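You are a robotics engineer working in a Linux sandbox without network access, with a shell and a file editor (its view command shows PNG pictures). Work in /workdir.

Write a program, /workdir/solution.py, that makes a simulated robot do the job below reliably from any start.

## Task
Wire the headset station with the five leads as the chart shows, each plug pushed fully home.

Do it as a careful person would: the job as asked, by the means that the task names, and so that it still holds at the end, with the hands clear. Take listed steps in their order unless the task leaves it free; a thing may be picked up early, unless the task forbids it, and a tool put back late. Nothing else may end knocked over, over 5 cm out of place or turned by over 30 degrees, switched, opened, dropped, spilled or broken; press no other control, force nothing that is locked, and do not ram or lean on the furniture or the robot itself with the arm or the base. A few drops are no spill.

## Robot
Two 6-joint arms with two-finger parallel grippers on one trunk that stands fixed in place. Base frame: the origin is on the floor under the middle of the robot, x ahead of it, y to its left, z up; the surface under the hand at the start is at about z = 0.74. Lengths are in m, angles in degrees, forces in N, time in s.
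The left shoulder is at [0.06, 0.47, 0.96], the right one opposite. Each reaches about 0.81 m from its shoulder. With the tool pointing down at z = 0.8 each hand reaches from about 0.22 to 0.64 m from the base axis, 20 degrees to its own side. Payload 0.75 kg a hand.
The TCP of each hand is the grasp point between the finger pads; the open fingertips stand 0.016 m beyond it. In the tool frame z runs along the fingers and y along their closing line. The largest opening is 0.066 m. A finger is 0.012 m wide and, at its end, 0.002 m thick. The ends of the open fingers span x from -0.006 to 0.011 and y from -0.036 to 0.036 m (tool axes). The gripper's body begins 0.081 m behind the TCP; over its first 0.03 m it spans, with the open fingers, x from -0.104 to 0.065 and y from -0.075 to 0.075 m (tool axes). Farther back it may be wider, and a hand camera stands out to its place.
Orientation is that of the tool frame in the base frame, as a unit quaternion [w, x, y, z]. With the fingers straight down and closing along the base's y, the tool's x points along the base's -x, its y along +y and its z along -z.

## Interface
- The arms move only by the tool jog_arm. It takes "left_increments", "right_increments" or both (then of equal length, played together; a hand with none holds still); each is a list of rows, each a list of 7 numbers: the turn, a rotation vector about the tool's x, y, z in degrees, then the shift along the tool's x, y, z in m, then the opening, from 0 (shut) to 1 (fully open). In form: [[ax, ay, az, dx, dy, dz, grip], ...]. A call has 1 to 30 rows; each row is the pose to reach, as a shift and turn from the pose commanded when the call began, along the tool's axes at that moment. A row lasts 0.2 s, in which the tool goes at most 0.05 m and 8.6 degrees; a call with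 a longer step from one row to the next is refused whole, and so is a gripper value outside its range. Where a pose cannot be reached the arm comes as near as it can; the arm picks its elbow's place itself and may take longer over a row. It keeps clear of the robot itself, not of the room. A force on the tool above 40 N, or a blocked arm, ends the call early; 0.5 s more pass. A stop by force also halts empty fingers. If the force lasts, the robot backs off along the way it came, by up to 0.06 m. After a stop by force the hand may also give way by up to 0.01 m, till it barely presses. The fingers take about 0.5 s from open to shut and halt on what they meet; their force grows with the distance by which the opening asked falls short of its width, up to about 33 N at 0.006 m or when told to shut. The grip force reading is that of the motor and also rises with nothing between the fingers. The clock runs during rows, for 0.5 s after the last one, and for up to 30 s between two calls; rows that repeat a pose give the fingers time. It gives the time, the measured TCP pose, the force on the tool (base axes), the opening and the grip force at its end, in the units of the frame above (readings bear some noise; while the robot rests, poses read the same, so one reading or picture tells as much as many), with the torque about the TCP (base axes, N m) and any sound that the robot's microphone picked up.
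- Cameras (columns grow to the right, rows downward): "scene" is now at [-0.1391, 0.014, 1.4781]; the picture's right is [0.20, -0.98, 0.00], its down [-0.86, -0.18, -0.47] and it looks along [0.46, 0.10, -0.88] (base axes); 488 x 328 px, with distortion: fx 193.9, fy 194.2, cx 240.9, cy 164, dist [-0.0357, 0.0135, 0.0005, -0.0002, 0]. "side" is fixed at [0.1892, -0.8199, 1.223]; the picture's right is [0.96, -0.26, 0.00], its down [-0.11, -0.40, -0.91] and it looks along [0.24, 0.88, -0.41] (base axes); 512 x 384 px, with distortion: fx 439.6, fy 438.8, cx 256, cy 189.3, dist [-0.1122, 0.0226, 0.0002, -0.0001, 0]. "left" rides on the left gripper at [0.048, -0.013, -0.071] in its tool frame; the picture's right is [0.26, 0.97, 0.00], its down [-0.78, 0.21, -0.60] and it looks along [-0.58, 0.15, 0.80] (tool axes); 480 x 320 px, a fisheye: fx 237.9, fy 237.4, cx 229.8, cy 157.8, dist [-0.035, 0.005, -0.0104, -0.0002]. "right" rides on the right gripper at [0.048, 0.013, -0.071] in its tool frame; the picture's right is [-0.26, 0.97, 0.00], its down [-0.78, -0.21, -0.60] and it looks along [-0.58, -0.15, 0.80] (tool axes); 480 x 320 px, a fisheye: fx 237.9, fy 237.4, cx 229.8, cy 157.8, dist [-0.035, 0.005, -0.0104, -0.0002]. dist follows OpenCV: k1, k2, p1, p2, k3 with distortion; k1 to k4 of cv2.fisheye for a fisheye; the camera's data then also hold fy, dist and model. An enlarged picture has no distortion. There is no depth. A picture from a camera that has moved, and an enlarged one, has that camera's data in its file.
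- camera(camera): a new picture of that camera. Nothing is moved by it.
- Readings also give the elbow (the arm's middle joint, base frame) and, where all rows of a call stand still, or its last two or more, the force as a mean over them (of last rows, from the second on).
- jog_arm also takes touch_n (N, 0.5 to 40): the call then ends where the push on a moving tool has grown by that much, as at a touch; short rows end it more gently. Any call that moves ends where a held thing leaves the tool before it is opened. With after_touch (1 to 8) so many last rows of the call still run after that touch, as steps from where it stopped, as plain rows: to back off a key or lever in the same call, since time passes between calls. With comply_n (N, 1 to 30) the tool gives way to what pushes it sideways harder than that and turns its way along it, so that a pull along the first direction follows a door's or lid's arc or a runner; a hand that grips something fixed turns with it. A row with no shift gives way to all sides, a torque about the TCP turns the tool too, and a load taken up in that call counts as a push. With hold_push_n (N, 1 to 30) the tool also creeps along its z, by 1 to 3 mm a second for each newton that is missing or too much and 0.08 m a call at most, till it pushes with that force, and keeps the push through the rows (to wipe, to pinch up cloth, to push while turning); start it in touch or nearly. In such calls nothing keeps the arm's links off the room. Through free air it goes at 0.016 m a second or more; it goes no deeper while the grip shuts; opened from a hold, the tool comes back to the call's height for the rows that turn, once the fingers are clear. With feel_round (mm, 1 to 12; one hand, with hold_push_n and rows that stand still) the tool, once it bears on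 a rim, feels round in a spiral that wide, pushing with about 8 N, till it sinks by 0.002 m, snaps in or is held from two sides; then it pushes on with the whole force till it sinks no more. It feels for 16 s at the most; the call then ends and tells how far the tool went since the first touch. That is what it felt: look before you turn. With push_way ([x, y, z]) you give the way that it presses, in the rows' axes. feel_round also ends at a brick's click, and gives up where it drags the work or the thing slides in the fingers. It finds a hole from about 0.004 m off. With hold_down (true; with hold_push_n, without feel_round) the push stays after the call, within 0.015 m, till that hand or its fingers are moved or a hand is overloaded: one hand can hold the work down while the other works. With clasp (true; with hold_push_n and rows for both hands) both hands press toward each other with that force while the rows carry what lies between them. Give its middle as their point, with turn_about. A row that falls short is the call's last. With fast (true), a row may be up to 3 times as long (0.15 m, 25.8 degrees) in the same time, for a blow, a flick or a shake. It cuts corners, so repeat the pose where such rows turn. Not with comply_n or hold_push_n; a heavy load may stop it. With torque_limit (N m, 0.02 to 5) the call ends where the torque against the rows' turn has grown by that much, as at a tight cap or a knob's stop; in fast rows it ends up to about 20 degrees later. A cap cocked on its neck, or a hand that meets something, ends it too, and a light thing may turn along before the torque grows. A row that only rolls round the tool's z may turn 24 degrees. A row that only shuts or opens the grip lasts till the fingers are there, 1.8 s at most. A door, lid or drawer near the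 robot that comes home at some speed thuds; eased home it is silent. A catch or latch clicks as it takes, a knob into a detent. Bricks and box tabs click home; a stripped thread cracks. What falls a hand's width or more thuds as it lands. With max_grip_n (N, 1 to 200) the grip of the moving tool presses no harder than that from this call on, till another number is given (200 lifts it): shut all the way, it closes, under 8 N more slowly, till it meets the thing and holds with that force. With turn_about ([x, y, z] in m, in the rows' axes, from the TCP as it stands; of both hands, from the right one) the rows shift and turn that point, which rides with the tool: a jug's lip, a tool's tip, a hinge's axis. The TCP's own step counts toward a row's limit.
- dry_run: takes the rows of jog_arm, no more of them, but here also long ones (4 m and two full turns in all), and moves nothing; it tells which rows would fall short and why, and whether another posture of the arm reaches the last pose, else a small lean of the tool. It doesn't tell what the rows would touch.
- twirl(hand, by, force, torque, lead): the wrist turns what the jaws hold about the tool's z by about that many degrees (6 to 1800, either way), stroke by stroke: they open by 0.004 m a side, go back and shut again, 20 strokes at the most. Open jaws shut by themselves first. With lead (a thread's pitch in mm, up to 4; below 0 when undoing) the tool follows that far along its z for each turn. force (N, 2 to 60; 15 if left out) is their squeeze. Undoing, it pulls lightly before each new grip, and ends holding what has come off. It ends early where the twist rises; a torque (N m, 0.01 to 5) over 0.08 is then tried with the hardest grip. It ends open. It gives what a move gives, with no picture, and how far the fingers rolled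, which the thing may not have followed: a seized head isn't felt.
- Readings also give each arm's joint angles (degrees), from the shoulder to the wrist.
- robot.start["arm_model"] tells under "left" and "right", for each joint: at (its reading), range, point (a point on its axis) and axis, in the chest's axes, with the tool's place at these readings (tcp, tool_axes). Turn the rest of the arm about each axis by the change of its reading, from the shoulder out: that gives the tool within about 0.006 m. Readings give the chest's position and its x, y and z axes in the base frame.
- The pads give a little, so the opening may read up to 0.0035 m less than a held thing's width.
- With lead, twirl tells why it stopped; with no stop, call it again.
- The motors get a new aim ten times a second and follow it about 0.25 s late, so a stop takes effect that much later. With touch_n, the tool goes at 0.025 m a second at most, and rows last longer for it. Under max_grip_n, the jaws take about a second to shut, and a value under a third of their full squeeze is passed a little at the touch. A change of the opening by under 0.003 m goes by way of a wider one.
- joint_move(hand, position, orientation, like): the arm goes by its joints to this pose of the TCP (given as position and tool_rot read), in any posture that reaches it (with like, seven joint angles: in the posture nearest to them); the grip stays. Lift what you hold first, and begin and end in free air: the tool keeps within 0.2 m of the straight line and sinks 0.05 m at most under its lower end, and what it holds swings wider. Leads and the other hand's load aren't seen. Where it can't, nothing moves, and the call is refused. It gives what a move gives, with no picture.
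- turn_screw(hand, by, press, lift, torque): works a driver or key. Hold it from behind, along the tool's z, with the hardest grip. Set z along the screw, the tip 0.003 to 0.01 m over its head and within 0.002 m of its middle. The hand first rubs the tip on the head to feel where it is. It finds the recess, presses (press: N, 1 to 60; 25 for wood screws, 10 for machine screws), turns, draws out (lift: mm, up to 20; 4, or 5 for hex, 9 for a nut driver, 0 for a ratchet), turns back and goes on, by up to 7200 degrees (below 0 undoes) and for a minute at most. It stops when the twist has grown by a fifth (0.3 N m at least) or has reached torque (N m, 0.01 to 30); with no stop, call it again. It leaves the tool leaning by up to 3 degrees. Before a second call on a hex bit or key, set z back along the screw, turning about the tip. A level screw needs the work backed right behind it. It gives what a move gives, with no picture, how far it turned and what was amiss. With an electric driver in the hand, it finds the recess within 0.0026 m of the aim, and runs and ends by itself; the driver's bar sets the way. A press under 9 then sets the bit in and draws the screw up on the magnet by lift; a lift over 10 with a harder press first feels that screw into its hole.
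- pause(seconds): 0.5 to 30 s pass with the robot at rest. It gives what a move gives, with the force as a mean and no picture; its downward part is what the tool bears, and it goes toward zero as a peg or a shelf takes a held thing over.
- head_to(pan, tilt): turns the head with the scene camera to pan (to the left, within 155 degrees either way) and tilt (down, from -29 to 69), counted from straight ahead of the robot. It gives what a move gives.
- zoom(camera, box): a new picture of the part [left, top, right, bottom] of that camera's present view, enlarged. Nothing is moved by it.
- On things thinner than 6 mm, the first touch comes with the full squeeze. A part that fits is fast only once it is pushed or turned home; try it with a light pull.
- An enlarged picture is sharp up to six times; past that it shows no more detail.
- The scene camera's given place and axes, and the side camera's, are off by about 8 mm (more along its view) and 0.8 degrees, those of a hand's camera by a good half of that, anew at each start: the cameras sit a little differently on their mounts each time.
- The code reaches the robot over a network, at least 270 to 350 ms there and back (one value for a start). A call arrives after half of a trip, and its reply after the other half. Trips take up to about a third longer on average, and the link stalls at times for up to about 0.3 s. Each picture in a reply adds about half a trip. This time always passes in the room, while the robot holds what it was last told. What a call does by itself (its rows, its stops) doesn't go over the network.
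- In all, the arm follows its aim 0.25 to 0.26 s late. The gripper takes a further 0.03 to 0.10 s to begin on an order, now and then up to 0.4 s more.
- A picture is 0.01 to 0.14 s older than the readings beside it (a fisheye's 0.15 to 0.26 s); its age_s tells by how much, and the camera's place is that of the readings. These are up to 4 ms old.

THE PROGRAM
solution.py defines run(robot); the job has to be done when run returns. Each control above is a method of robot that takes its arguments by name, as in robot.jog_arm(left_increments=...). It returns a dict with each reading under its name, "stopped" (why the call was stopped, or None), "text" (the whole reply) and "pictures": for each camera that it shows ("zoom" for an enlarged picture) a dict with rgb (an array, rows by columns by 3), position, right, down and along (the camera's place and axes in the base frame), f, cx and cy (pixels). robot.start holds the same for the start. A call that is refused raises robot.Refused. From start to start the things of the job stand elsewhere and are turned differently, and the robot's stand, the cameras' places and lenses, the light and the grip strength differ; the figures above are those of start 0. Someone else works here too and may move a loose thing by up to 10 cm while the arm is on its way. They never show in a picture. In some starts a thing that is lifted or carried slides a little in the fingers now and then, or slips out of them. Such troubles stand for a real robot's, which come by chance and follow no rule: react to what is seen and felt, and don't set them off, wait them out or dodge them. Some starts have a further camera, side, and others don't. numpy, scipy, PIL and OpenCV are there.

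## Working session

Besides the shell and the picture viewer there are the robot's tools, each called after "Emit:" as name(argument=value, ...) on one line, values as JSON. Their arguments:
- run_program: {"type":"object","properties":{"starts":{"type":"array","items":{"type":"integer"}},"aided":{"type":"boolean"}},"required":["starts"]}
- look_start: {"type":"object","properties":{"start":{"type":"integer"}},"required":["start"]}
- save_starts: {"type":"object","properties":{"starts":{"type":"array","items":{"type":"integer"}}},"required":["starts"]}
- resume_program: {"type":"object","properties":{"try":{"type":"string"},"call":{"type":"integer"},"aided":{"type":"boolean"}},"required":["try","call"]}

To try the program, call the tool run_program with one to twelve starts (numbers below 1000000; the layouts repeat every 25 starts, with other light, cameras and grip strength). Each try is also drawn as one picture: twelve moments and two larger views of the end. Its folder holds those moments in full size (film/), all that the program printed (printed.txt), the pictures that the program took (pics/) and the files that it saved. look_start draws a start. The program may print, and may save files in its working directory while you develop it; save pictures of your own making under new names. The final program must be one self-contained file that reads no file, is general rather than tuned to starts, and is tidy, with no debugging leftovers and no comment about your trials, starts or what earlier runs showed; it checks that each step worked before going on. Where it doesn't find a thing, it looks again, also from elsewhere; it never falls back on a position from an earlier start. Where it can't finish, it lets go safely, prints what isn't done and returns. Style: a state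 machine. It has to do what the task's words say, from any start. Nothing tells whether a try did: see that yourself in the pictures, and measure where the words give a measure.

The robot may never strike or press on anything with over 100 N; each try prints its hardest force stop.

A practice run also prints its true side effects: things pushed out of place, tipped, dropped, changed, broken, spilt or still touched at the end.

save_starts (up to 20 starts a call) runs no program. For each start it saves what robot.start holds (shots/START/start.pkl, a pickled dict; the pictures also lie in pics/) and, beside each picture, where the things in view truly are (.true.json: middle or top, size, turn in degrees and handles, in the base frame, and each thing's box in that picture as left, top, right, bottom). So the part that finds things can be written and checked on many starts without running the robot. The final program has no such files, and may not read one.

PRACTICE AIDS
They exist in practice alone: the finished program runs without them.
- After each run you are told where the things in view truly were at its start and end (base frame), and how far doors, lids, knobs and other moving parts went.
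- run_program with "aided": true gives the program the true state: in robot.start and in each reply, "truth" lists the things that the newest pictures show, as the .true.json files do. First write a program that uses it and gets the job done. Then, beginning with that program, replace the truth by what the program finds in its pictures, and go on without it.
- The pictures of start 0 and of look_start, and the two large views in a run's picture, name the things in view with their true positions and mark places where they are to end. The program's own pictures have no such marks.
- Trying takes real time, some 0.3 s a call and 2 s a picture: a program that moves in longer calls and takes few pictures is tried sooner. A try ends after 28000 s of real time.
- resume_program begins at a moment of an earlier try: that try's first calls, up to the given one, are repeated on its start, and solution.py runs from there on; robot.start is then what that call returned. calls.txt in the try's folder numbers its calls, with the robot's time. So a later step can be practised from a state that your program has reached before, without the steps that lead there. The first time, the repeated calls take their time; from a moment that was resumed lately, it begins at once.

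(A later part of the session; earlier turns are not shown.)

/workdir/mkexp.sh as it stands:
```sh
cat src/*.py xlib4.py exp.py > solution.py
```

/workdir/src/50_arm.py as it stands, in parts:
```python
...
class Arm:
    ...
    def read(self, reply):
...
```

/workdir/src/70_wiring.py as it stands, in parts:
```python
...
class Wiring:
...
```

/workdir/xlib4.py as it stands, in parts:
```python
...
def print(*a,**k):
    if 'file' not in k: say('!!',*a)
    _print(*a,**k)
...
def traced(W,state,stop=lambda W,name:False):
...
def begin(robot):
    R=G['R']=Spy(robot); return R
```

```bash
cd /workdir; cat runs/015_start6/out.txt | cut -c1-200
```

```text
[0 t0 r0] calibrate 
     mount [-1.6  1.5  2. ]
     mount [-6.9 -6.5  3.6]
[8 t19 r10] find_devices 
     face 4 link unit VIDEO 1.00 940 d [-9.8 -1.5  2.1 -0.9  0.4  0.2] sg [0.2 0.  0.1 0.2 0.5 0.2] at [537.9  86.7 770.1  -0.9   0.4   0.2]
     face 5 power supply DC 0.96 500 d [-0.4  4.6  1.1 -0.1 -1.2 -0. ] sg [1.2 0.4 1.1 0.8 0.8 0.9] at [538.1 237.  771.4  -0.1  -1.2  -0. ]
     face 6 charger INPUT 0.99 364 d [-0.3  4.6  2.   0.3  1.2  0.4] sg [0.9 0.3 0.9 1.1 1.  1.5] at [536.7 405.6 772.8   0.3   1.2   0.4]
     face 7 mini computer VIDEO 0.99 1065 d [ 0.3 -5.  -2.7  0.3 -0.5  0.3] sg [0.1 0.  0.1 0.2 0.4 0.2] at [ 538.  -104.1  770.6    0.3   -0.5    0.3]
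     face 8 router LAN 1.00 301 d [-1.7 -4.6  3.2 -0.2 -0.1  0.5] sg [0.9 0.2 1.  0.7 1.  1.3] at [ 535.6 -275.1  773.5   -0.2   -0.1    0.5]
[21 t48 r23] survey 
[24 t52 r26] choose 
[24 t52 r26] sight_socket yellow lead, mini computer LAN Hold(side='right', tilt=21, back=0.55) cost 0.00 spot None lying [473.1 -51.8 746.4] 30
     face 11 mini computer LAN 1.00 355 d [-1.2 -0.  -0.1  0.2  0.2  0.1] sg [0.4 0.1 0.2 0.4 0.8 0.8] at [ 536.4 -156.4  770.2    0.2    0.2    0.4]
[26 t59 r29] sight_plug 
     lying 12 RJ45 0.97 100 [480.4 -44.  747.8  -0.4   0.1  26.1] OK true yellow plug d[0.7 5.7 1.9] yaw 0 tilt 90
[28 t63 r31] grasp yellow lead, mini computer LAN Hold(side='right', tilt=21, back=0.55) cost 0.00 spot None lying [480.4 -44.  747.9] 26
       move 29 r err [ 1.4  2.  -0.2] [ 0.1 -0.1  0.1] F [ 3.5  3.8 -2.2] w 36.1
     lying 13 RJ45 0.97 201 [479.9 -43.5 748.    0.   -0.8  26.2] OK true yellow plug d[0.2 6.2 1.9] yaw 0 tilt 90
     gaps [[5.0, 0.02], [5.0, 0.0]]
       move 31 r err [0.7 0.8 1.4] [-0.  -0.2 -0.1] F [ 2.3  2.2 -1.7] w 23.9
       move 32 r err [-0.4 -0.7  1.5] [0.2 0.3 0.2] F [ 0.3 -0.3 -0.7] w 23.9
       move 33 r err [-0.3  1.  -0.1] [-0.2 -0.1 -0.2] F [ 5.   5.7 -2. ] w 23.9
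[34 t76 r37] carry 
[37 t85 r44] align 
     held 14 RJ45 0.94 131 d [-0.8  0.2  0.4 -0.1 -1.6  0.5] sg [0.3 0.1 0.3 0.8 0.9 0.2] OK
     face 14 mini computer LAN 0.99 302 d [-0.7 -0.1 -0.4  0.1  0.1 -0. ] sg [0.5 0.1 0.2 0.3 0.9 1.4] at [ 535.7 -156.6  769.9    0.1    0.1    0.3]
       move 39 r err [-0.6  0.7 -0. ] [0.  0.  0.2] F [ 4.7  5.4 -1.6] w 13.3
     held 15 RJ45 0.91 119 d [-0.1 -0.   0.2 -0.  -0.1 -0. ] sg [0.3 0.1 0.3 0.8 0.9 0.3] OK
     face 15 mini computer LAN 0.99 244 d [ 0.2 -0.7 -0.2 -0.   0.1  0. ] sg [0.4 0.1 0.3 0.5 1.2 1.3] at [ 535.9 -157.3  769.7   -0.     0.1    0.3]
       move 41 r err [2.4 1.5 3. ] [-0.4 -0.3  0.3] F [ 5.8  4.5 -1.5] w 13.3
       move 42 r err [-0.6  0.9  1.4] [-0.2 -0.  -0.4] F [-1.2  0.2 -0.2] w 13.3
     held 16 RJ45 0.91 121 d [ 0.  -0.   0.   0.  -0.1 -0.1] sg [0.3 0.1 0.3 0.8 0.9 0.3] OK
     face 16 mini computer LAN 0.99 237 d [ 0.2  0.1 -0.1 -0.   0.1  0. ] sg [0.5 0.2 0.3 0.6 1.2 1.5] at [ 536.1 -157.2  769.6   -0.     0.1    0.3]
       move 44 r err [ 0.3  0.5 -0.3] [-0.2  0.  -0.2] F [-1.2 -0.2 -1.6] w 13.3
       move 45 r err [-1.   0.  -0.8] [ 0.1  0.3 -0. ] F [-5.8 -6.  -1.4] w 13.3
     held 17 RJ45 0.89 116 d [-0.  -0.1 -0.   0.   0.1 -0.1] sg [0.3 0.1 0.3 0.8 0.9 0.3] OK
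     face 17 mini computer LAN 1.00 232 d [ 0.1  0.1 -0.1  0.   0.1  0. ] sg [0.5 0.1 0.3 0.4 1.4 1.3] at [ 536.2 -157.1  769.5    0.     0.1    0.3]
[46 t100 r59] push 
       move 47 r err [-2.   0.  -0.2] [0.1 0.4 0.3] F [-8.5 -7.4 -3.5] w 13.3
   >> 48 jog_arm None ['heard: snap']
       move 48 r err [-4.2  0.2 -0.4] [0.3 0.8 0.5] F [-2.5  1.4  3. ] w 13.3
[48 t106 r64] release 
[50 t110 r66] inspect 
     face 18 mini computer LAN 1.00 568 d [ 1.1  0.3  0.7  0.2 -0.1  0.3] sg [0.3 0.1 0.3 0.3 0.4 0.3] at [ 537.3 -156.8  770.2    0.2   -0.1    0.6]
     gap 18 RJ45 0.93 136 [-0.7  0.5  0.3  1.1 -1.1 -0.4] 0.6880422225264693
[52 t112 r68] survey 
[55 t117 r70] choose 
[55 t117 r71] sight_socket yellow lead, router LAN Hold(side='right', tilt=18, back=0.55) cost 0.01 spot None lying [ 488.1 -108.3  746.5] 30
     face 21 router LAN 1.00 302 d [-0.1 -0.8 -1.6 -0.4 -0.4 -0.1] sg [0.6 0.1 0.5 0.4 0.9 1.2] at [ 535.4 -275.7  771.9   -0.4   -0.4    0.4]
[57 t123 r73] sight_plug 
     lying 22 RJ45 0.97 98 [494.9 -98.3 747.8  -0.2   0.   31.7] OK true yellow plug d[1.8 6.4 1.8] yaw -0 tilt 90
[59 t128 r75] grasp yellow lead, router LAN Hold(side='right', tilt=18, back=0.55) cost 0.01 spot None lying [494.9 -98.3 747.8] 32
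       move 60 r err [-1.6 -0.2  1.7] [-0.1  0.1  0. ] F [-5.3 -4.4 -1.7] w 36.3
     lying 23 RJ45 0.97 193 [493.8 -99.2 748.3   0.2  -0.8  31.6] OK true yellow plug d[0.7 5.6 2.1] yaw -0 tilt 90
     gaps [[5.0, 0.02], [5.0, 0.0]]
       move 62 r err [ 0.4 -0.1 -1.2] [ 0.1 -0.  -0.2] F [ 2.   1.9 -2. ] w 24.4
       move 63 r err [-1.1 -0.1 -0.7] [-0.   0.2  0.1] F [-0.6 -1.2  0. ] w 24.4
[64 t139 r80] carry 
[67 t148 r90] align 
     held 24 RJ45 0.93 131 d [-0.5  0.1  0.  -0.  -0.8  0. ] sg [0.4 0.1 0.4 1.  1.1 0.3] OK
     face 24 router LAN 1.00 301 d [ 0.   0.3 -0.6  0.  -0.2 -0. ] sg [0.5 0.1 0.2 0.3 0.9 1.2] at [ 535.3 -275.3  771.1    0.    -0.2    0.4]
       move 69 r err [-0.4 -0.4 -0.1] [-0.1  0.1 -0.1] F [-0.7 -1.1 -0.7] w 13.3
     held 25 RJ45 0.93 131 d [-0.2  0.   0.1 -0.1  0.6 -0. ] sg [0.3 0.1 0.4 1.  0.9 0.3] OK
     face 25 router LAN 1.00 236 d [ 0.3 -0.7 -0.2  0.   0.1 -0. ] sg [0.5 0.1 0.3 0.5 1.2 1.3] at [ 535.6 -275.9  770.9    0.     0.1    0.5]
[70 t152 r95] push 
       move 71 r err [-0.8  0.3 -0.7] [-0.1  0.3 -0. ] F [2.  0.3 1.1] w 13.3
       move 72 r err [-4.2  0.3 -1.1] [0.2 0.7 0. ] F [-13.2  -3.5   2.9] w 13.3
   >> 73 jog_arm None ['heard: snap']
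       move 73 r err [-4.3  0.5 -1.4] [0.5 0.9 0.1] F [-8.7 -1.4  6.7] w 13.3
[73 t160 r102] release 
[75 t165 r103] inspect 
     face 26 router LAN 1.00 215 d [ 0.7  0.8  1.8  0.2 -0.6  0.2] sg [0.7 0.3 0.6 1.3 2.  1.6] at [ 536.3 -275.1  772.7    0.2   -0.6    0.7]
     gap 26 RJ45 0.94 137 [ 0.6  0.2 -0.5 -0.3  1.4 -0.3] -0.574218960862044
END 77 167.2 105.27153515815735
```

```bash
cd /workdir; cat > exp.py <<'EOF'
def run(robot):
    W=Wiring(begin(robot)); traced(W,W.calibrate,lambda W,n:n=='survey' and sum(W.setbacks.values())>=7)
EOF
sh mkexp.sh
cat > summ.py <<'EOF'
import sys,re,glob
for d in sorted(sum([glob.glob(f'runs/{a}*') for a in sys.argv[1:]],[])):
    L=open(d+'/out.txt').read().split('\n'); print('==',d); cur=''
    for l in L:
        m=re.match(r'\[(\d+) t(\d+) r(\d+)\] (\w+) ?(.*)',l)
        if m:
            c,t,r,s,i=m.groups()
            if s=='grasp':
                if cur: print(cur)
                i=re.sub(r"Hold\(side='(.)\w+', tilt=(\S+), back=(\S+)\)",r'\1 \2 \3',i).replace(' lead,','').replace('spot None ','')
                cur=f'{c}: {re.sub(" +"," ",i)} |'
            elif s in('align','push','put_down','give_back','search','release'): cur+=' '+s[:4]
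        elif l.startswith('     held'): cur+='.' if 'OK' in l else 'x'
        elif l.startswith('     gap '): w=l.split(); cur+=f' gap#{w[1]} {w[3]} '+(w[-1] if w[-1]=='None' else '%.1f'%float(w[-1]))
        elif l.startswith('!!'): cur+='\n    '+l
        elif l.startswith('   >>'): cur+=' <'+re.sub(r".*jog_arm (None )?",'',l).replace("['heard: ",'').replace("']",'')[:90]+'>'
        elif l.startswith(('END','logfail')): cur+='\n'+l
    print(cur)
EOF
```

```text
(no output)
```

Emit:
run_program(starts=[6,3,0,14], aided=true)

```text
start 6: the program ran to its end; ended at 1032 s after 444 calls; force stops 3, the hardest at 40 N; side effects: none; picture: runs/016_start6/film.png
truly, at the start (base frame, m): white lead middle [0.333, 0.057, 0.743]; white plug middle [0.424, 0.105, 0.744], turned -75.0 degrees; white plug middle [0.439, 0.059, 0.745], turned -75.0 degrees; red lead middle [0.317, -0.212, 0.743]; red plug middle [0.409, -0.16, 0.746], turned -74.0 degrees; red plug middle [0.422, -0.207, 0.746], turned -74.0 degrees; black lead middle [0.339, 0.242, 0.743]; black plug middle [0.458, 0.226, 0.745], turned -110.0 degrees; black plug middle [0.441, 0.181, 0.745], turned -110.0 degrees; blue lead middle [0.331, 0.375, 0.743]; blue plug middle [0.426, 0.422, 0.745], turned -77.0 degrees; blue plug middle [0.437, 0.375, 0.745], turned -77.0 degrees; yellow lead middle [0.387, -0.121, 0.743]; yellow plug middle [0.469, -0.055, 0.746], turned -64.0 degrees; yellow plug middle [0.49, -0.098, 0.746], turned -64.0 degrees
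truly, at the end (base frame, m): white lead middle [0.42, 0.347, 0.755]; white plug middle [0.518, 0.404, 0.768], turned -88.0 degrees; white plug middle [0.518, 0.291, 0.768], turned -91.0 degrees; red lead middle [0.42, 0.186, 0.754]; red plug middle [0.52, 0.239, 0.767], turned -90.0 degrees; red plug middle [0.52, 0.14, 0.767], turned -89.0 degrees; black lead middle [0.471, -0.034, 0.753]; black plug middle [0.518, 0.089, 0.768], turned -87.0 degrees; black plug middle [0.519, -0.11, 0.768], turned -90.0 degrees; blue lead middle [0.416, -0.001, 0.795]; blue plug middle [0.519, 0.04, 0.768], turned -90.0 degrees; blue plug middle [0.399, 0.043, 0.749], turned 9.0 degrees; yellow lead middle [0.441, -0.228, 0.76]; yellow plug middle [0.523, -0.162, 0.768], turned -90.0 degrees; yellow plug middle [0.523, -0.28, 0.768], turned -90.0 degrees; wiring chart middle [0.81, 0.1, 0.873], turned -90.0 degrees
black lead, mini computer VIDEO: the fingers don't get down beside the plug
blue lead, mini computer USB: no such plug where it seemed to lie
blue lead, mini computer USB: no such plug where it seemed to lie
blue lead, mini computer USB: no such plug where it seemed to lie
blue lead, mini computer USB: no such plug where it seemed to lie
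blue lead, mini computer USB: no such plug where it seemed to lie
blue lead, mini computer USB: no such plug where it seemed to lie

start 3: the program ran to its end; ended at 947 s after 424 calls; force stops 0; side effects: none; picture: runs/016_start3/film.png
truly, at the start (base frame, m): white lead middle [0.266, 0.097, 0.743]; white plug middle [0.356, 0.147, 0.744], turned -75.0 degrees; white plug middle [0.372, 0.101, 0.745], turned -75.0 degrees; red lead middle [0.295, -0.215, 0.743]; red plug middle [0.387, -0.164, 0.746], turned -74.0 degrees; red plug middle [0.4, -0.21, 0.746], turned -74.0 degrees; black lead middle [0.344, 0.247, 0.743]; black plug middle [0.454, 0.202, 0.745], turned -124.0 degrees; black plug middle [0.427, 0.162, 0.745], turned -124.0 degrees; blue lead middle [0.358, 0.359, 0.743]; blue plug middle [0.463, 0.347, 0.745], turned -110.0 degrees; blue plug middle [0.447, 0.302, 0.745], turned -110.0 degrees; yellow lead middle [0.306, 0.036, 0.745]; yellow plug middle [0.408, 0.01, 0.746], turned -118.0 degrees; yellow plug middle [0.385, -0.033, 0.746], turned -118.0 degrees; wiring chart middle [0.728, 0.001, 0.873], turned -82.0 degrees
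truly, at the end (base frame, m): white lead middle [0.397, 0.33, 0.756]; white plug middle [0.469, 0.404, 0.77], turned -88.0 degrees; white plug middle [0.469, 0.291, 0.768], turned -91.0 degrees; red lead middle [0.325, -0.105, 0.749]; red plug middle [0.36, -0.027, 0.746], turned -66.0 degrees; red plug middle [0.319, -0.009, 0.746], turned -20.0 degrees; black lead middle [0.34, 0.011, 0.752]; black plug middle [0.469, -0.111, 0.768], turned -87.0 degrees; black plug middle [0.349, 0.193, 0.745], turned 159.0 degrees; blue lead middle [0.358, 0.359, 0.743]; blue plug middle [0.463, 0.347, 0.745], turned -110.0 degrees; blue plug middle [0.447, 0.302, 0.745], turned -110.0 degrees; yellow lead middle [0.375, -0.212, 0.758]; yellow plug middle [0.473, -0.162, 0.768], turned -90.0 degrees; yellow plug middle [0.473, -0.28, 0.768], turned -90.0 degrees; wiring chart middle [0.728, 0.001, 0.873], turned -82.0 degrees
black lead, link unit VIDEO: the plug doesn't enter
black lead, link unit VIDEO: the plug doesn't enter
black lead, link unit VIDEO: no such plug where it seemed to lie
white lead, power supply USB: the fingers don't get down beside the plug
white lead, charger INPUT: no such plug where it seemed to lie
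white lead, charger INPUT: no such plug where it seemed to lie
red lead, link unit DC: the fingers don't get down beside the plug

start 0: the program ran to its end; ended at 1020 s after 471 calls; force stops 3, the hardest at 40 N; side effects: none; picture: runs/016_start0/film.png
truly, at the start (base frame, m): white lead middle [0.326, -0.013, 0.744]; white plug middle [0.42, 0.054, 0.745], turned -63.0 degrees; white plug middle [0.427, -0.052, 0.745], turned -91.0 degrees; red lead middle [0.372, -0.286, 0.743]; red plug middle [0.477, -0.287, 0.746], turned -104.0 degrees; red plug middle [0.465, -0.334, 0.746], turned -104.0 degrees; black lead middle [0.359, 0.052, 0.743]; black plug middle [0.45, 0.112, 0.746], turned -72.0 degrees; black plug middle [0.475, 0.098, 0.746], turned -62.0 degrees; blue lead middle [0.263, 0.228, 0.743]; blue plug middle [0.363, 0.262, 0.745], turned -84.0 degrees; blue plug middle [0.368, 0.215, 0.745], turned -84.0 degrees; yellow lead middle [0.329, -0.111, 0.743]; yellow plug middle [0.432, -0.089, 0.746], turned -91.0 degrees; yellow plug middle [0.431, -0.137, 0.746], turned -91.0 degrees
truly, at the end (base frame, m): white lead middle [0.42, 0.248, 0.76]; white plug middle [0.519, 0.304, 0.767], turned -88.0 degrees; white plug middle [0.518, 0.191, 0.769], turned -90.0 degrees; red lead middle [0.357, -0.144, 0.745]; red plug middle [0.405, 0.004, 0.746], turned -58.0 degrees; red plug middle [0.436, -0.285, 0.748], turned -140.0 degrees; black lead middle [0.402, -0.207, 0.749]; black plug middle [0.51, -0.233, 0.747], turned -95.0 degrees; black plug middle [0.518, -0.21, 0.768], turned -91.0 degrees; blue lead middle [0.264, 0.228, 0.743]; blue plug middle [0.363, 0.262, 0.745], turned -84.0 degrees; blue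 plug middle [0.368, 0.215, 0.745], turned -85.0 degrees; yellow lead middle [0.425, -0.312, 0.753]; yellow plug middle [0.523, -0.262, 0.768], turned -90.0 degrees; yellow plug middle [0.523, -0.38, 0.768], turned -90.0 degrees; wiring chart middle [0.805, -0.017, 0.873], turned -87.0 degrees
black lead, link unit VIDEO: the fingers don't get down beside the plug
black lead, mini computer VIDEO: the plug is no longer there
white lead, power supply USB: the plug doesn't enter
red lead, power supply DC: the fingers don't get down beside the plug
red lead, power supply DC: the fingers don't get down beside the plug
red lead, power supply DC: the fingers don't get down beside the plug
red lead, power supply DC: the fingers don't get down beside the plug

start 14: the program ran to its end; ended at 683 s after 309 calls; force stops 5, the hardest at 40 N; side effects: none; picture: runs/016_start14/film.png
truly, at the start (base frame, m): white lead middle [0.396, 0.012, 0.742]; white plug middle [0.477, 0.081, 0.744], turned -82.0 degrees; white plug middle [0.487, 0.034, 0.745], turned -82.0 degrees; red lead middle [0.416, -0.309, 0.743]; red plug middle [0.508, -0.258, 0.746], turned -74.0 degrees; red plug middle [0.521, -0.305, 0.746], turned -74.0 degrees; black lead middle [0.276, 0.106, 0.743]; black plug middle [0.393, 0.082, 0.745], turned -113.0 degrees; black plug middle [0.374, 0.038, 0.745], turned -113.0 degrees; blue lead middle [0.286, 0.231, 0.743]; blue plug middle [0.383, 0.27, 0.745], turned -81.0 degrees; blue plug middle [0.391, 0.223, 0.745], turned -81.0 degrees; yellow lead middle [0.328, -0.233, 0.743]; yellow plug middle [0.414, -0.171, 0.746], turned -68.0 degrees; yellow plug middle [0.432, -0.216, 0.746], turned -68.0 degrees
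truly, at the end (base frame, m): white lead middle [0.399, 0.013, 0.742]; white plug middle [0.48, 0.08, 0.744], turned -80.0 degrees; white plug middle [0.489, 0.039, 0.745], turned -83.0 degrees; red lead middle [0.416, -0.311, 0.743]; red plug middle [0.508, -0.258, 0.746], turned -74.0 degrees; red plug middle [0.521, -0.305, 0.746], turned -74.0 degrees; black lead middle [0.347, 0.071, 0.744]; black plug middle [0.459, 0.014, 0.746], turned -117.0 degrees; black plug middle [0.436, 0.079, 0.749], turned -63.0 degrees; blue lead middle [0.286, 0.231, 0.743]; blue plug middle [0.383, 0.27, 0.745], turned -81.0 degrees; blue plug middle [0.391, 0.223, 0.745], turned -81.0 degrees; yellow lead middle [0.394, -0.329, 0.749]; yellow plug middle [0.414, -0.192, 0.746], turned -27.0 degrees; yellow plug middle [0.523, -0.38, 0.768], turned -89.0 degrees; wiring chart middle [0.796, -0.026, 0.873], turned -90.0 degrees
black lead, link unit VIDEO: the plug doesn't enter
black lead, link unit VIDEO: the plug doesn't enter
black lead, link unit VIDEO: the plug is no longer there
white lead, charger INPUT: no such plug where it seemed to lie
white lead, power supply USB: the fingers don't get down beside the plug
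white lead, power supply USB: the fingers don't get down beside the plug
white lead, charger INPUT: the plug is no longer there
```

```bash
cd /workdir; python3 summ.py 016
```

```text
== runs/016_start0
28: yellow router LAN r 15 0.55 cost 0.10 lying [ 450.4 -134.8 748.7] -1 | alig... push <snap> rele gap#17 0.94 -0.5
57: yellow mini computer LAN r 18 0.55 cost 0.10 lying [ 416.5 -160.3 745.4] 70 | alig.. push <snap> rele gap#25 0.94 -0.1
81: black link unit VIDEO l 42 0.55 cost 0.75 lying [472.4 111.4 748.8] 14 |
    !! black lead, link unit VIDEO: the fingers don't get down beside the plug
95: black mini computer VIDEO r 42 0.72 cost 1.48 lying [498.3 109.5 746. ] 27 |
    !! black lead, mini computer VIDEO: the plug is no longer there
104: black link unit VIDEO l 42 0.55 cost 0.75 lying [473.4 111.7 747.7] 14 | alig..... push alig.. push <stopped in row 9 (left hand): the force on the tool passed its limit at 40 N (the readings> alig..... push alig..... push alig..... push <stopped in row 8 (left hand): the force on the tool passed its limit at 40 N (the readings> <stopped in row 6 (left hand): the force on the tool passed its limit at 40 N (the readings> rele gap#63 0.57 None
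195: black mini computer VIDEO r 42 0.55 cost 1.06 lying [496.2 110.3 744.3] 38 | alig..... push <snap> rele gap#74 0.70 -0.1
231: white charger INPUT l 18 0.55 cost 0.34 lying [434.7 2.9 744.1] 20 | aligx.... push <snap> rele gap#85 0.96 -0.6
268: white power supply USB l 15 0.55 cost 0.04 lying [415.1 109.3 743.8] -54 | alig..... push alig..... push alig..... push alig..... push alig..... push give
    !! white lead, power supply USB: the plug doesn't enter put_
369: white power supply USB l 15 0.55 cost 0.04 lying [467.4 164.3 744.8] -36 | alig.... push alig..... push <snap> rele gap#130 0.95 0.1
411: red power supply DC r 18 0.55 cost 0.52 spot [420. 0.] lying [ 496.9 -289.8 747.9] -14 | put_
428: red power supply DC l 18 0.55 cost 0.31 lying [423.1 10.4 748. ] 29 |
    !! red lead, power supply DC: the fingers don't get down beside the plug
440: red power supply DC l 18 0.55 cost 0.32 lying [422.9 10.1 747.7] 29 |
    !! red lead, power supply DC: the fingers don't get down beside the plug
452: red power supply DC l 18 0.55 cost 0.31 lying [422.9 10.6 748. ] 29 |
    !! red lead, power supply DC: the fingers don't get down beside the plug
464: red power supply DC l 18 0.55 cost 0.31 lying [423.1 10.3 748. ] 29 |
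    !! red lead, power supply DC: the fingers don't get down beside the plug
END 471 1020.2 737.9920768737793
== runs/016_start14
38: yellow router LAN r 15 0.55 cost 0.18 lying [ 443.8 -215.8 750.3] 14 | alig... push <snap> rele gap#21 0.95 -0.4
66: black link unit VIDEO l 42 0.55 cost 1.19 lying [422.5 71.4 749.5] -24 | alig..... push <stopped in row 8 (left hand): the force on the tool passed its limit at 40 N (the readings> <stopped in row 8 (left hand): the force on the tool passed its limit at 40 N (the readings> <stopped in row 3 (left hand): the force on the tool passed its limit at 40 N (the readings> alig..... push alig..... push <['left hand out of reach, approached as far as the arm can: row 3 (row 3: joint 2 at its e> <['left hand out of reach, approached as far as the arm can: row 4 (row 4: joint 2 at its e> alig.. <['left hand out of reach, approached as far as the arm can: row 6 (row 6: joint 2 at its e>... push <['left hand out of reach, approached as far as the arm can: row 5 (row 5: joint 2 at its e> alig.. <['left hand out of reach, approached as far as the arm can: row 7 (row 7: joint 2 at its e>... push <['left hand out of reach, approached as far as the arm can: row 5 (row 5: joint 2 at its e> give
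    !! black lead, link unit VIDEO: the plug doesn't enter put_
169: black link unit VIDEO l 42 0.55 cost 0.87 lying [400.8 22.7 750.7] -19 | alig..... push alig... push <stopped in row 6 (left hand): the force on the tool passed its limit at 40 N (the readings> <stopped in row 7 (left hand): the force on the tool passed its limit at 40 N (the readings> alig..... push alig..... push alig..... push give
    !! black lead, link unit VIDEO: the plug doesn't enter put_
265: black link unit VIDEO r 39 0.55 cost 0.50 lying [453.3 75.6 749.9] 21 |
    !! black lead, link unit VIDEO: the plug is no longer there
    !! white lead, charger INPUT: no such plug where it seemed to lie
281: white power supply USB l 27 0.55 cost 0.13 lying [520.3 39.3 745.3] 3 |
    !! white lead, power supply USB: the fingers don't get down beside the plug
293: white power supply USB l 27 0.55 cost 0.13 lying [519.2 43.7 746.4] 7 |
    !! white lead, power supply USB: the fingers don't get down beside the plug
307: white charger INPUT l 18 0.55 cost 0.17 lying [507.7 40.8 746.7] 4 |
    !! white lead, charger INPUT: the plug is no longer there
END 309 682.1 487.18994069099426
== runs/016_start3
28: yellow router LAN r 18 0.55 cost 0.09 lying [398.7 -45.5 746.3] -28 | alig.... push <snap> rele gap#18 0.94 -0.6
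60: yellow mini computer LAN r 18 0.55 cost 0.12 lying [384. -80.8 748.6] 60 | alig... push <snap> rele gap#27 0.94 -0.2
88: black link unit VIDEO l 18 0.72 cost 0.58 lying [473.8 188.4 745.1] -38 | alig... push alig.. push alig... push alig... push alig..... push give
    !! black lead, link unit VIDEO: the plug doesn't enter put_
155: black link unit VIDEO l 21 0.55 cost 0.00 lying [433.2 157.1 743.2] 14 | alig..... push alig.. push alig.. push alig.... push alig..... push give
    !! black lead, link unit VIDEO: the plug doesn't enter put_
227: black mini computer VIDEO r 15 0.55 cost 1.06 lying [363.4 44.6 746. ] -23 | alig.. push <snap> rele gap#79 0.90 -0.4
    !! black lead, link unit VIDEO: no such plug where it seemed to lie
260: white power supply USB l 15 0.55 cost 0.04 lying [393.5 107.5 744.6] 14 |
    !! white lead, power supply USB: the fingers don't get down beside the plug
    !! white lead, charger INPUT: no such plug where it seemed to lie
    !! white lead, charger INPUT: no such plug where it seemed to lie
286: white power supply USB l 15 0.55 cost 0.05 lying [394.7 103.6 744.6] 13 | alig... push <snap> rele gap#104 0.97 0.2
315: white charger INPUT l 12 0.55 cost 0.22 lying [396. 111.3 741.5] -85 | alig.... push alig..... push alig... push alig.... push <snap> rele gap#126 0.95 -0.4
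384: red power supply DC r 9 0.55 cost 0.60 spot [360. -20.] lying [ 418.6 -209.2 747.3] 15 | put_
399: red link unit DC r 18 0.55 cost 0.28 spot [360. 0.] lying [428.7 -37.5 746.5] 45 | put_
417: red link unit DC l 12 0.55 cost 0.27 lying [329.1 10.7 746. ] 66 |
    !! red lead, link unit DC: the fingers don't get down beside the plug
END 424 947.0 720.109002828598
== runs/016_start6
28: yellow mini computer LAN r 21 0.55 cost 0.00 lying [480.9 -43.2 748.4] 26 | alig.. push <snap> rele gap#16 0.94 0.1
52: yellow router LAN r 18 0.55 cost 0.01 lying [499.3 -95.7 748. ] 32 | alig..... push <snap> rele gap#27 0.93 -0.7
89: black link unit VIDEO l 15 0.55 cost 0.08 lying [478.9 218. 746.5] -19 | alig.. push <snap> rele gap#35 0.90 -0.7
112: black mini computer VIDEO l 21 0.55 cost 0.37 spot [420. 0.] lying [496.2 187.6 740.3] 45 |
    !! black lead, mini computer VIDEO: the fingers don't get down beside the plug
124: black mini computer VIDEO l 21 0.55 cost 0.37 spot [420. 0.] lying [495.8 187.2 740.9] 45 | put_
142: black mini computer VIDEO r 3 0.55 cost 1.79 lying [416. -15.9 751.7] -71 | aligxx.. push alig..... push <stopped in row 5 (right hand): the force on the tool passed its limit at 40 N (the reading> <stopped in row 4 (right hand): the force on the tool passed its limit at 40 N (the reading> alig. <stopped in row 4 (right hand): the force on the tool passed its limit at 40 N (the reading>.... push alig.... push <snap> rele gap#67 0.79 -0.7
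220: white charger INPUT l 15 0.55 cost 0.07 lying [443.1 110.8 741.1] 29 | alig.... push <snap> rele gap#77 0.94 0.4
251: white power supply USB l 12 0.55 cost 0.11 lying [431.5 234.8 744.3] -56 | alig... push <snap> rele gap#86 0.95 0.9
276: red power supply DC r 15 0.55 cost 0.49 spot [400. 0.] lying [ 429.9 -168.6 747.5] 11 | put_
295: red power supply DC l 3 0.72 cost 1.59 lying [413.5 -2.8 745.5] 43 | alig.. push alig..... push <snap> rele gap#103 0.93 0.0
334: red link unit DC l 21 0.55 cost 0.00 lying [384.7 5.4 747. ] -78 | alig.. push <snap> rele gap#111 0.96 -0.1
360: blue link unit USB l 30 0.55 cost 0.91 lying [441.6 422.6 747. ] 14 | alig.. push <snap> rele gap#119 0.95 -0.2
384: blue mini computer USB l 21 0.55 cost 0.44 spot [420. 0.] lying [411.9 274.2 744.7] 60 | put_
    !! blue lead, mini computer USB: no such plug where it seemed to lie
    !! blue lead, mini computer USB: no such plug where it seemed to lie
    !! blue lead, mini computer USB: no such plug where it seemed to lie
    !! blue lead, mini computer USB: no such plug where it seemed to lie
    !! blue lead, mini computer USB: no such plug where it seemed to lie
    !! blue lead, mini computer USB: no such plug where it seemed to lie
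END 444 1031.8 694.0918393135071
```

```bash
cd /workdir; ls; wc -l src/*.py
```

```text
an1.py
an2.py
dev.py
exp.py
facecal.py
fingercal.py
glyphs_dev.py
kin_test.py
mkexp.sh
mont.py
pics
plugcal.py
runs
shots
silcal.py
solution.py
src
start0
summ.py
tmp
tools.py
xlib.py
xlib2.py
xlib3.py
xlib4.py
   13 src/00_head.py
   72 src/10_geometry.py
   79 src/15_kinematics.py
  177 src/20_view.py
   19 src/25_glyphs.py
  158 src/30_faces.py
   39 src/35_hand.py
  114 src/40_plugs.py
  105 src/42_station.py
  124 src/45_table.py
  117 src/50_arm.py
   67 src/55_cameras.py
  107 src/60_plan.py
  406 src/70_wiring.py
    2 src/90_run.py
 1599 total
```

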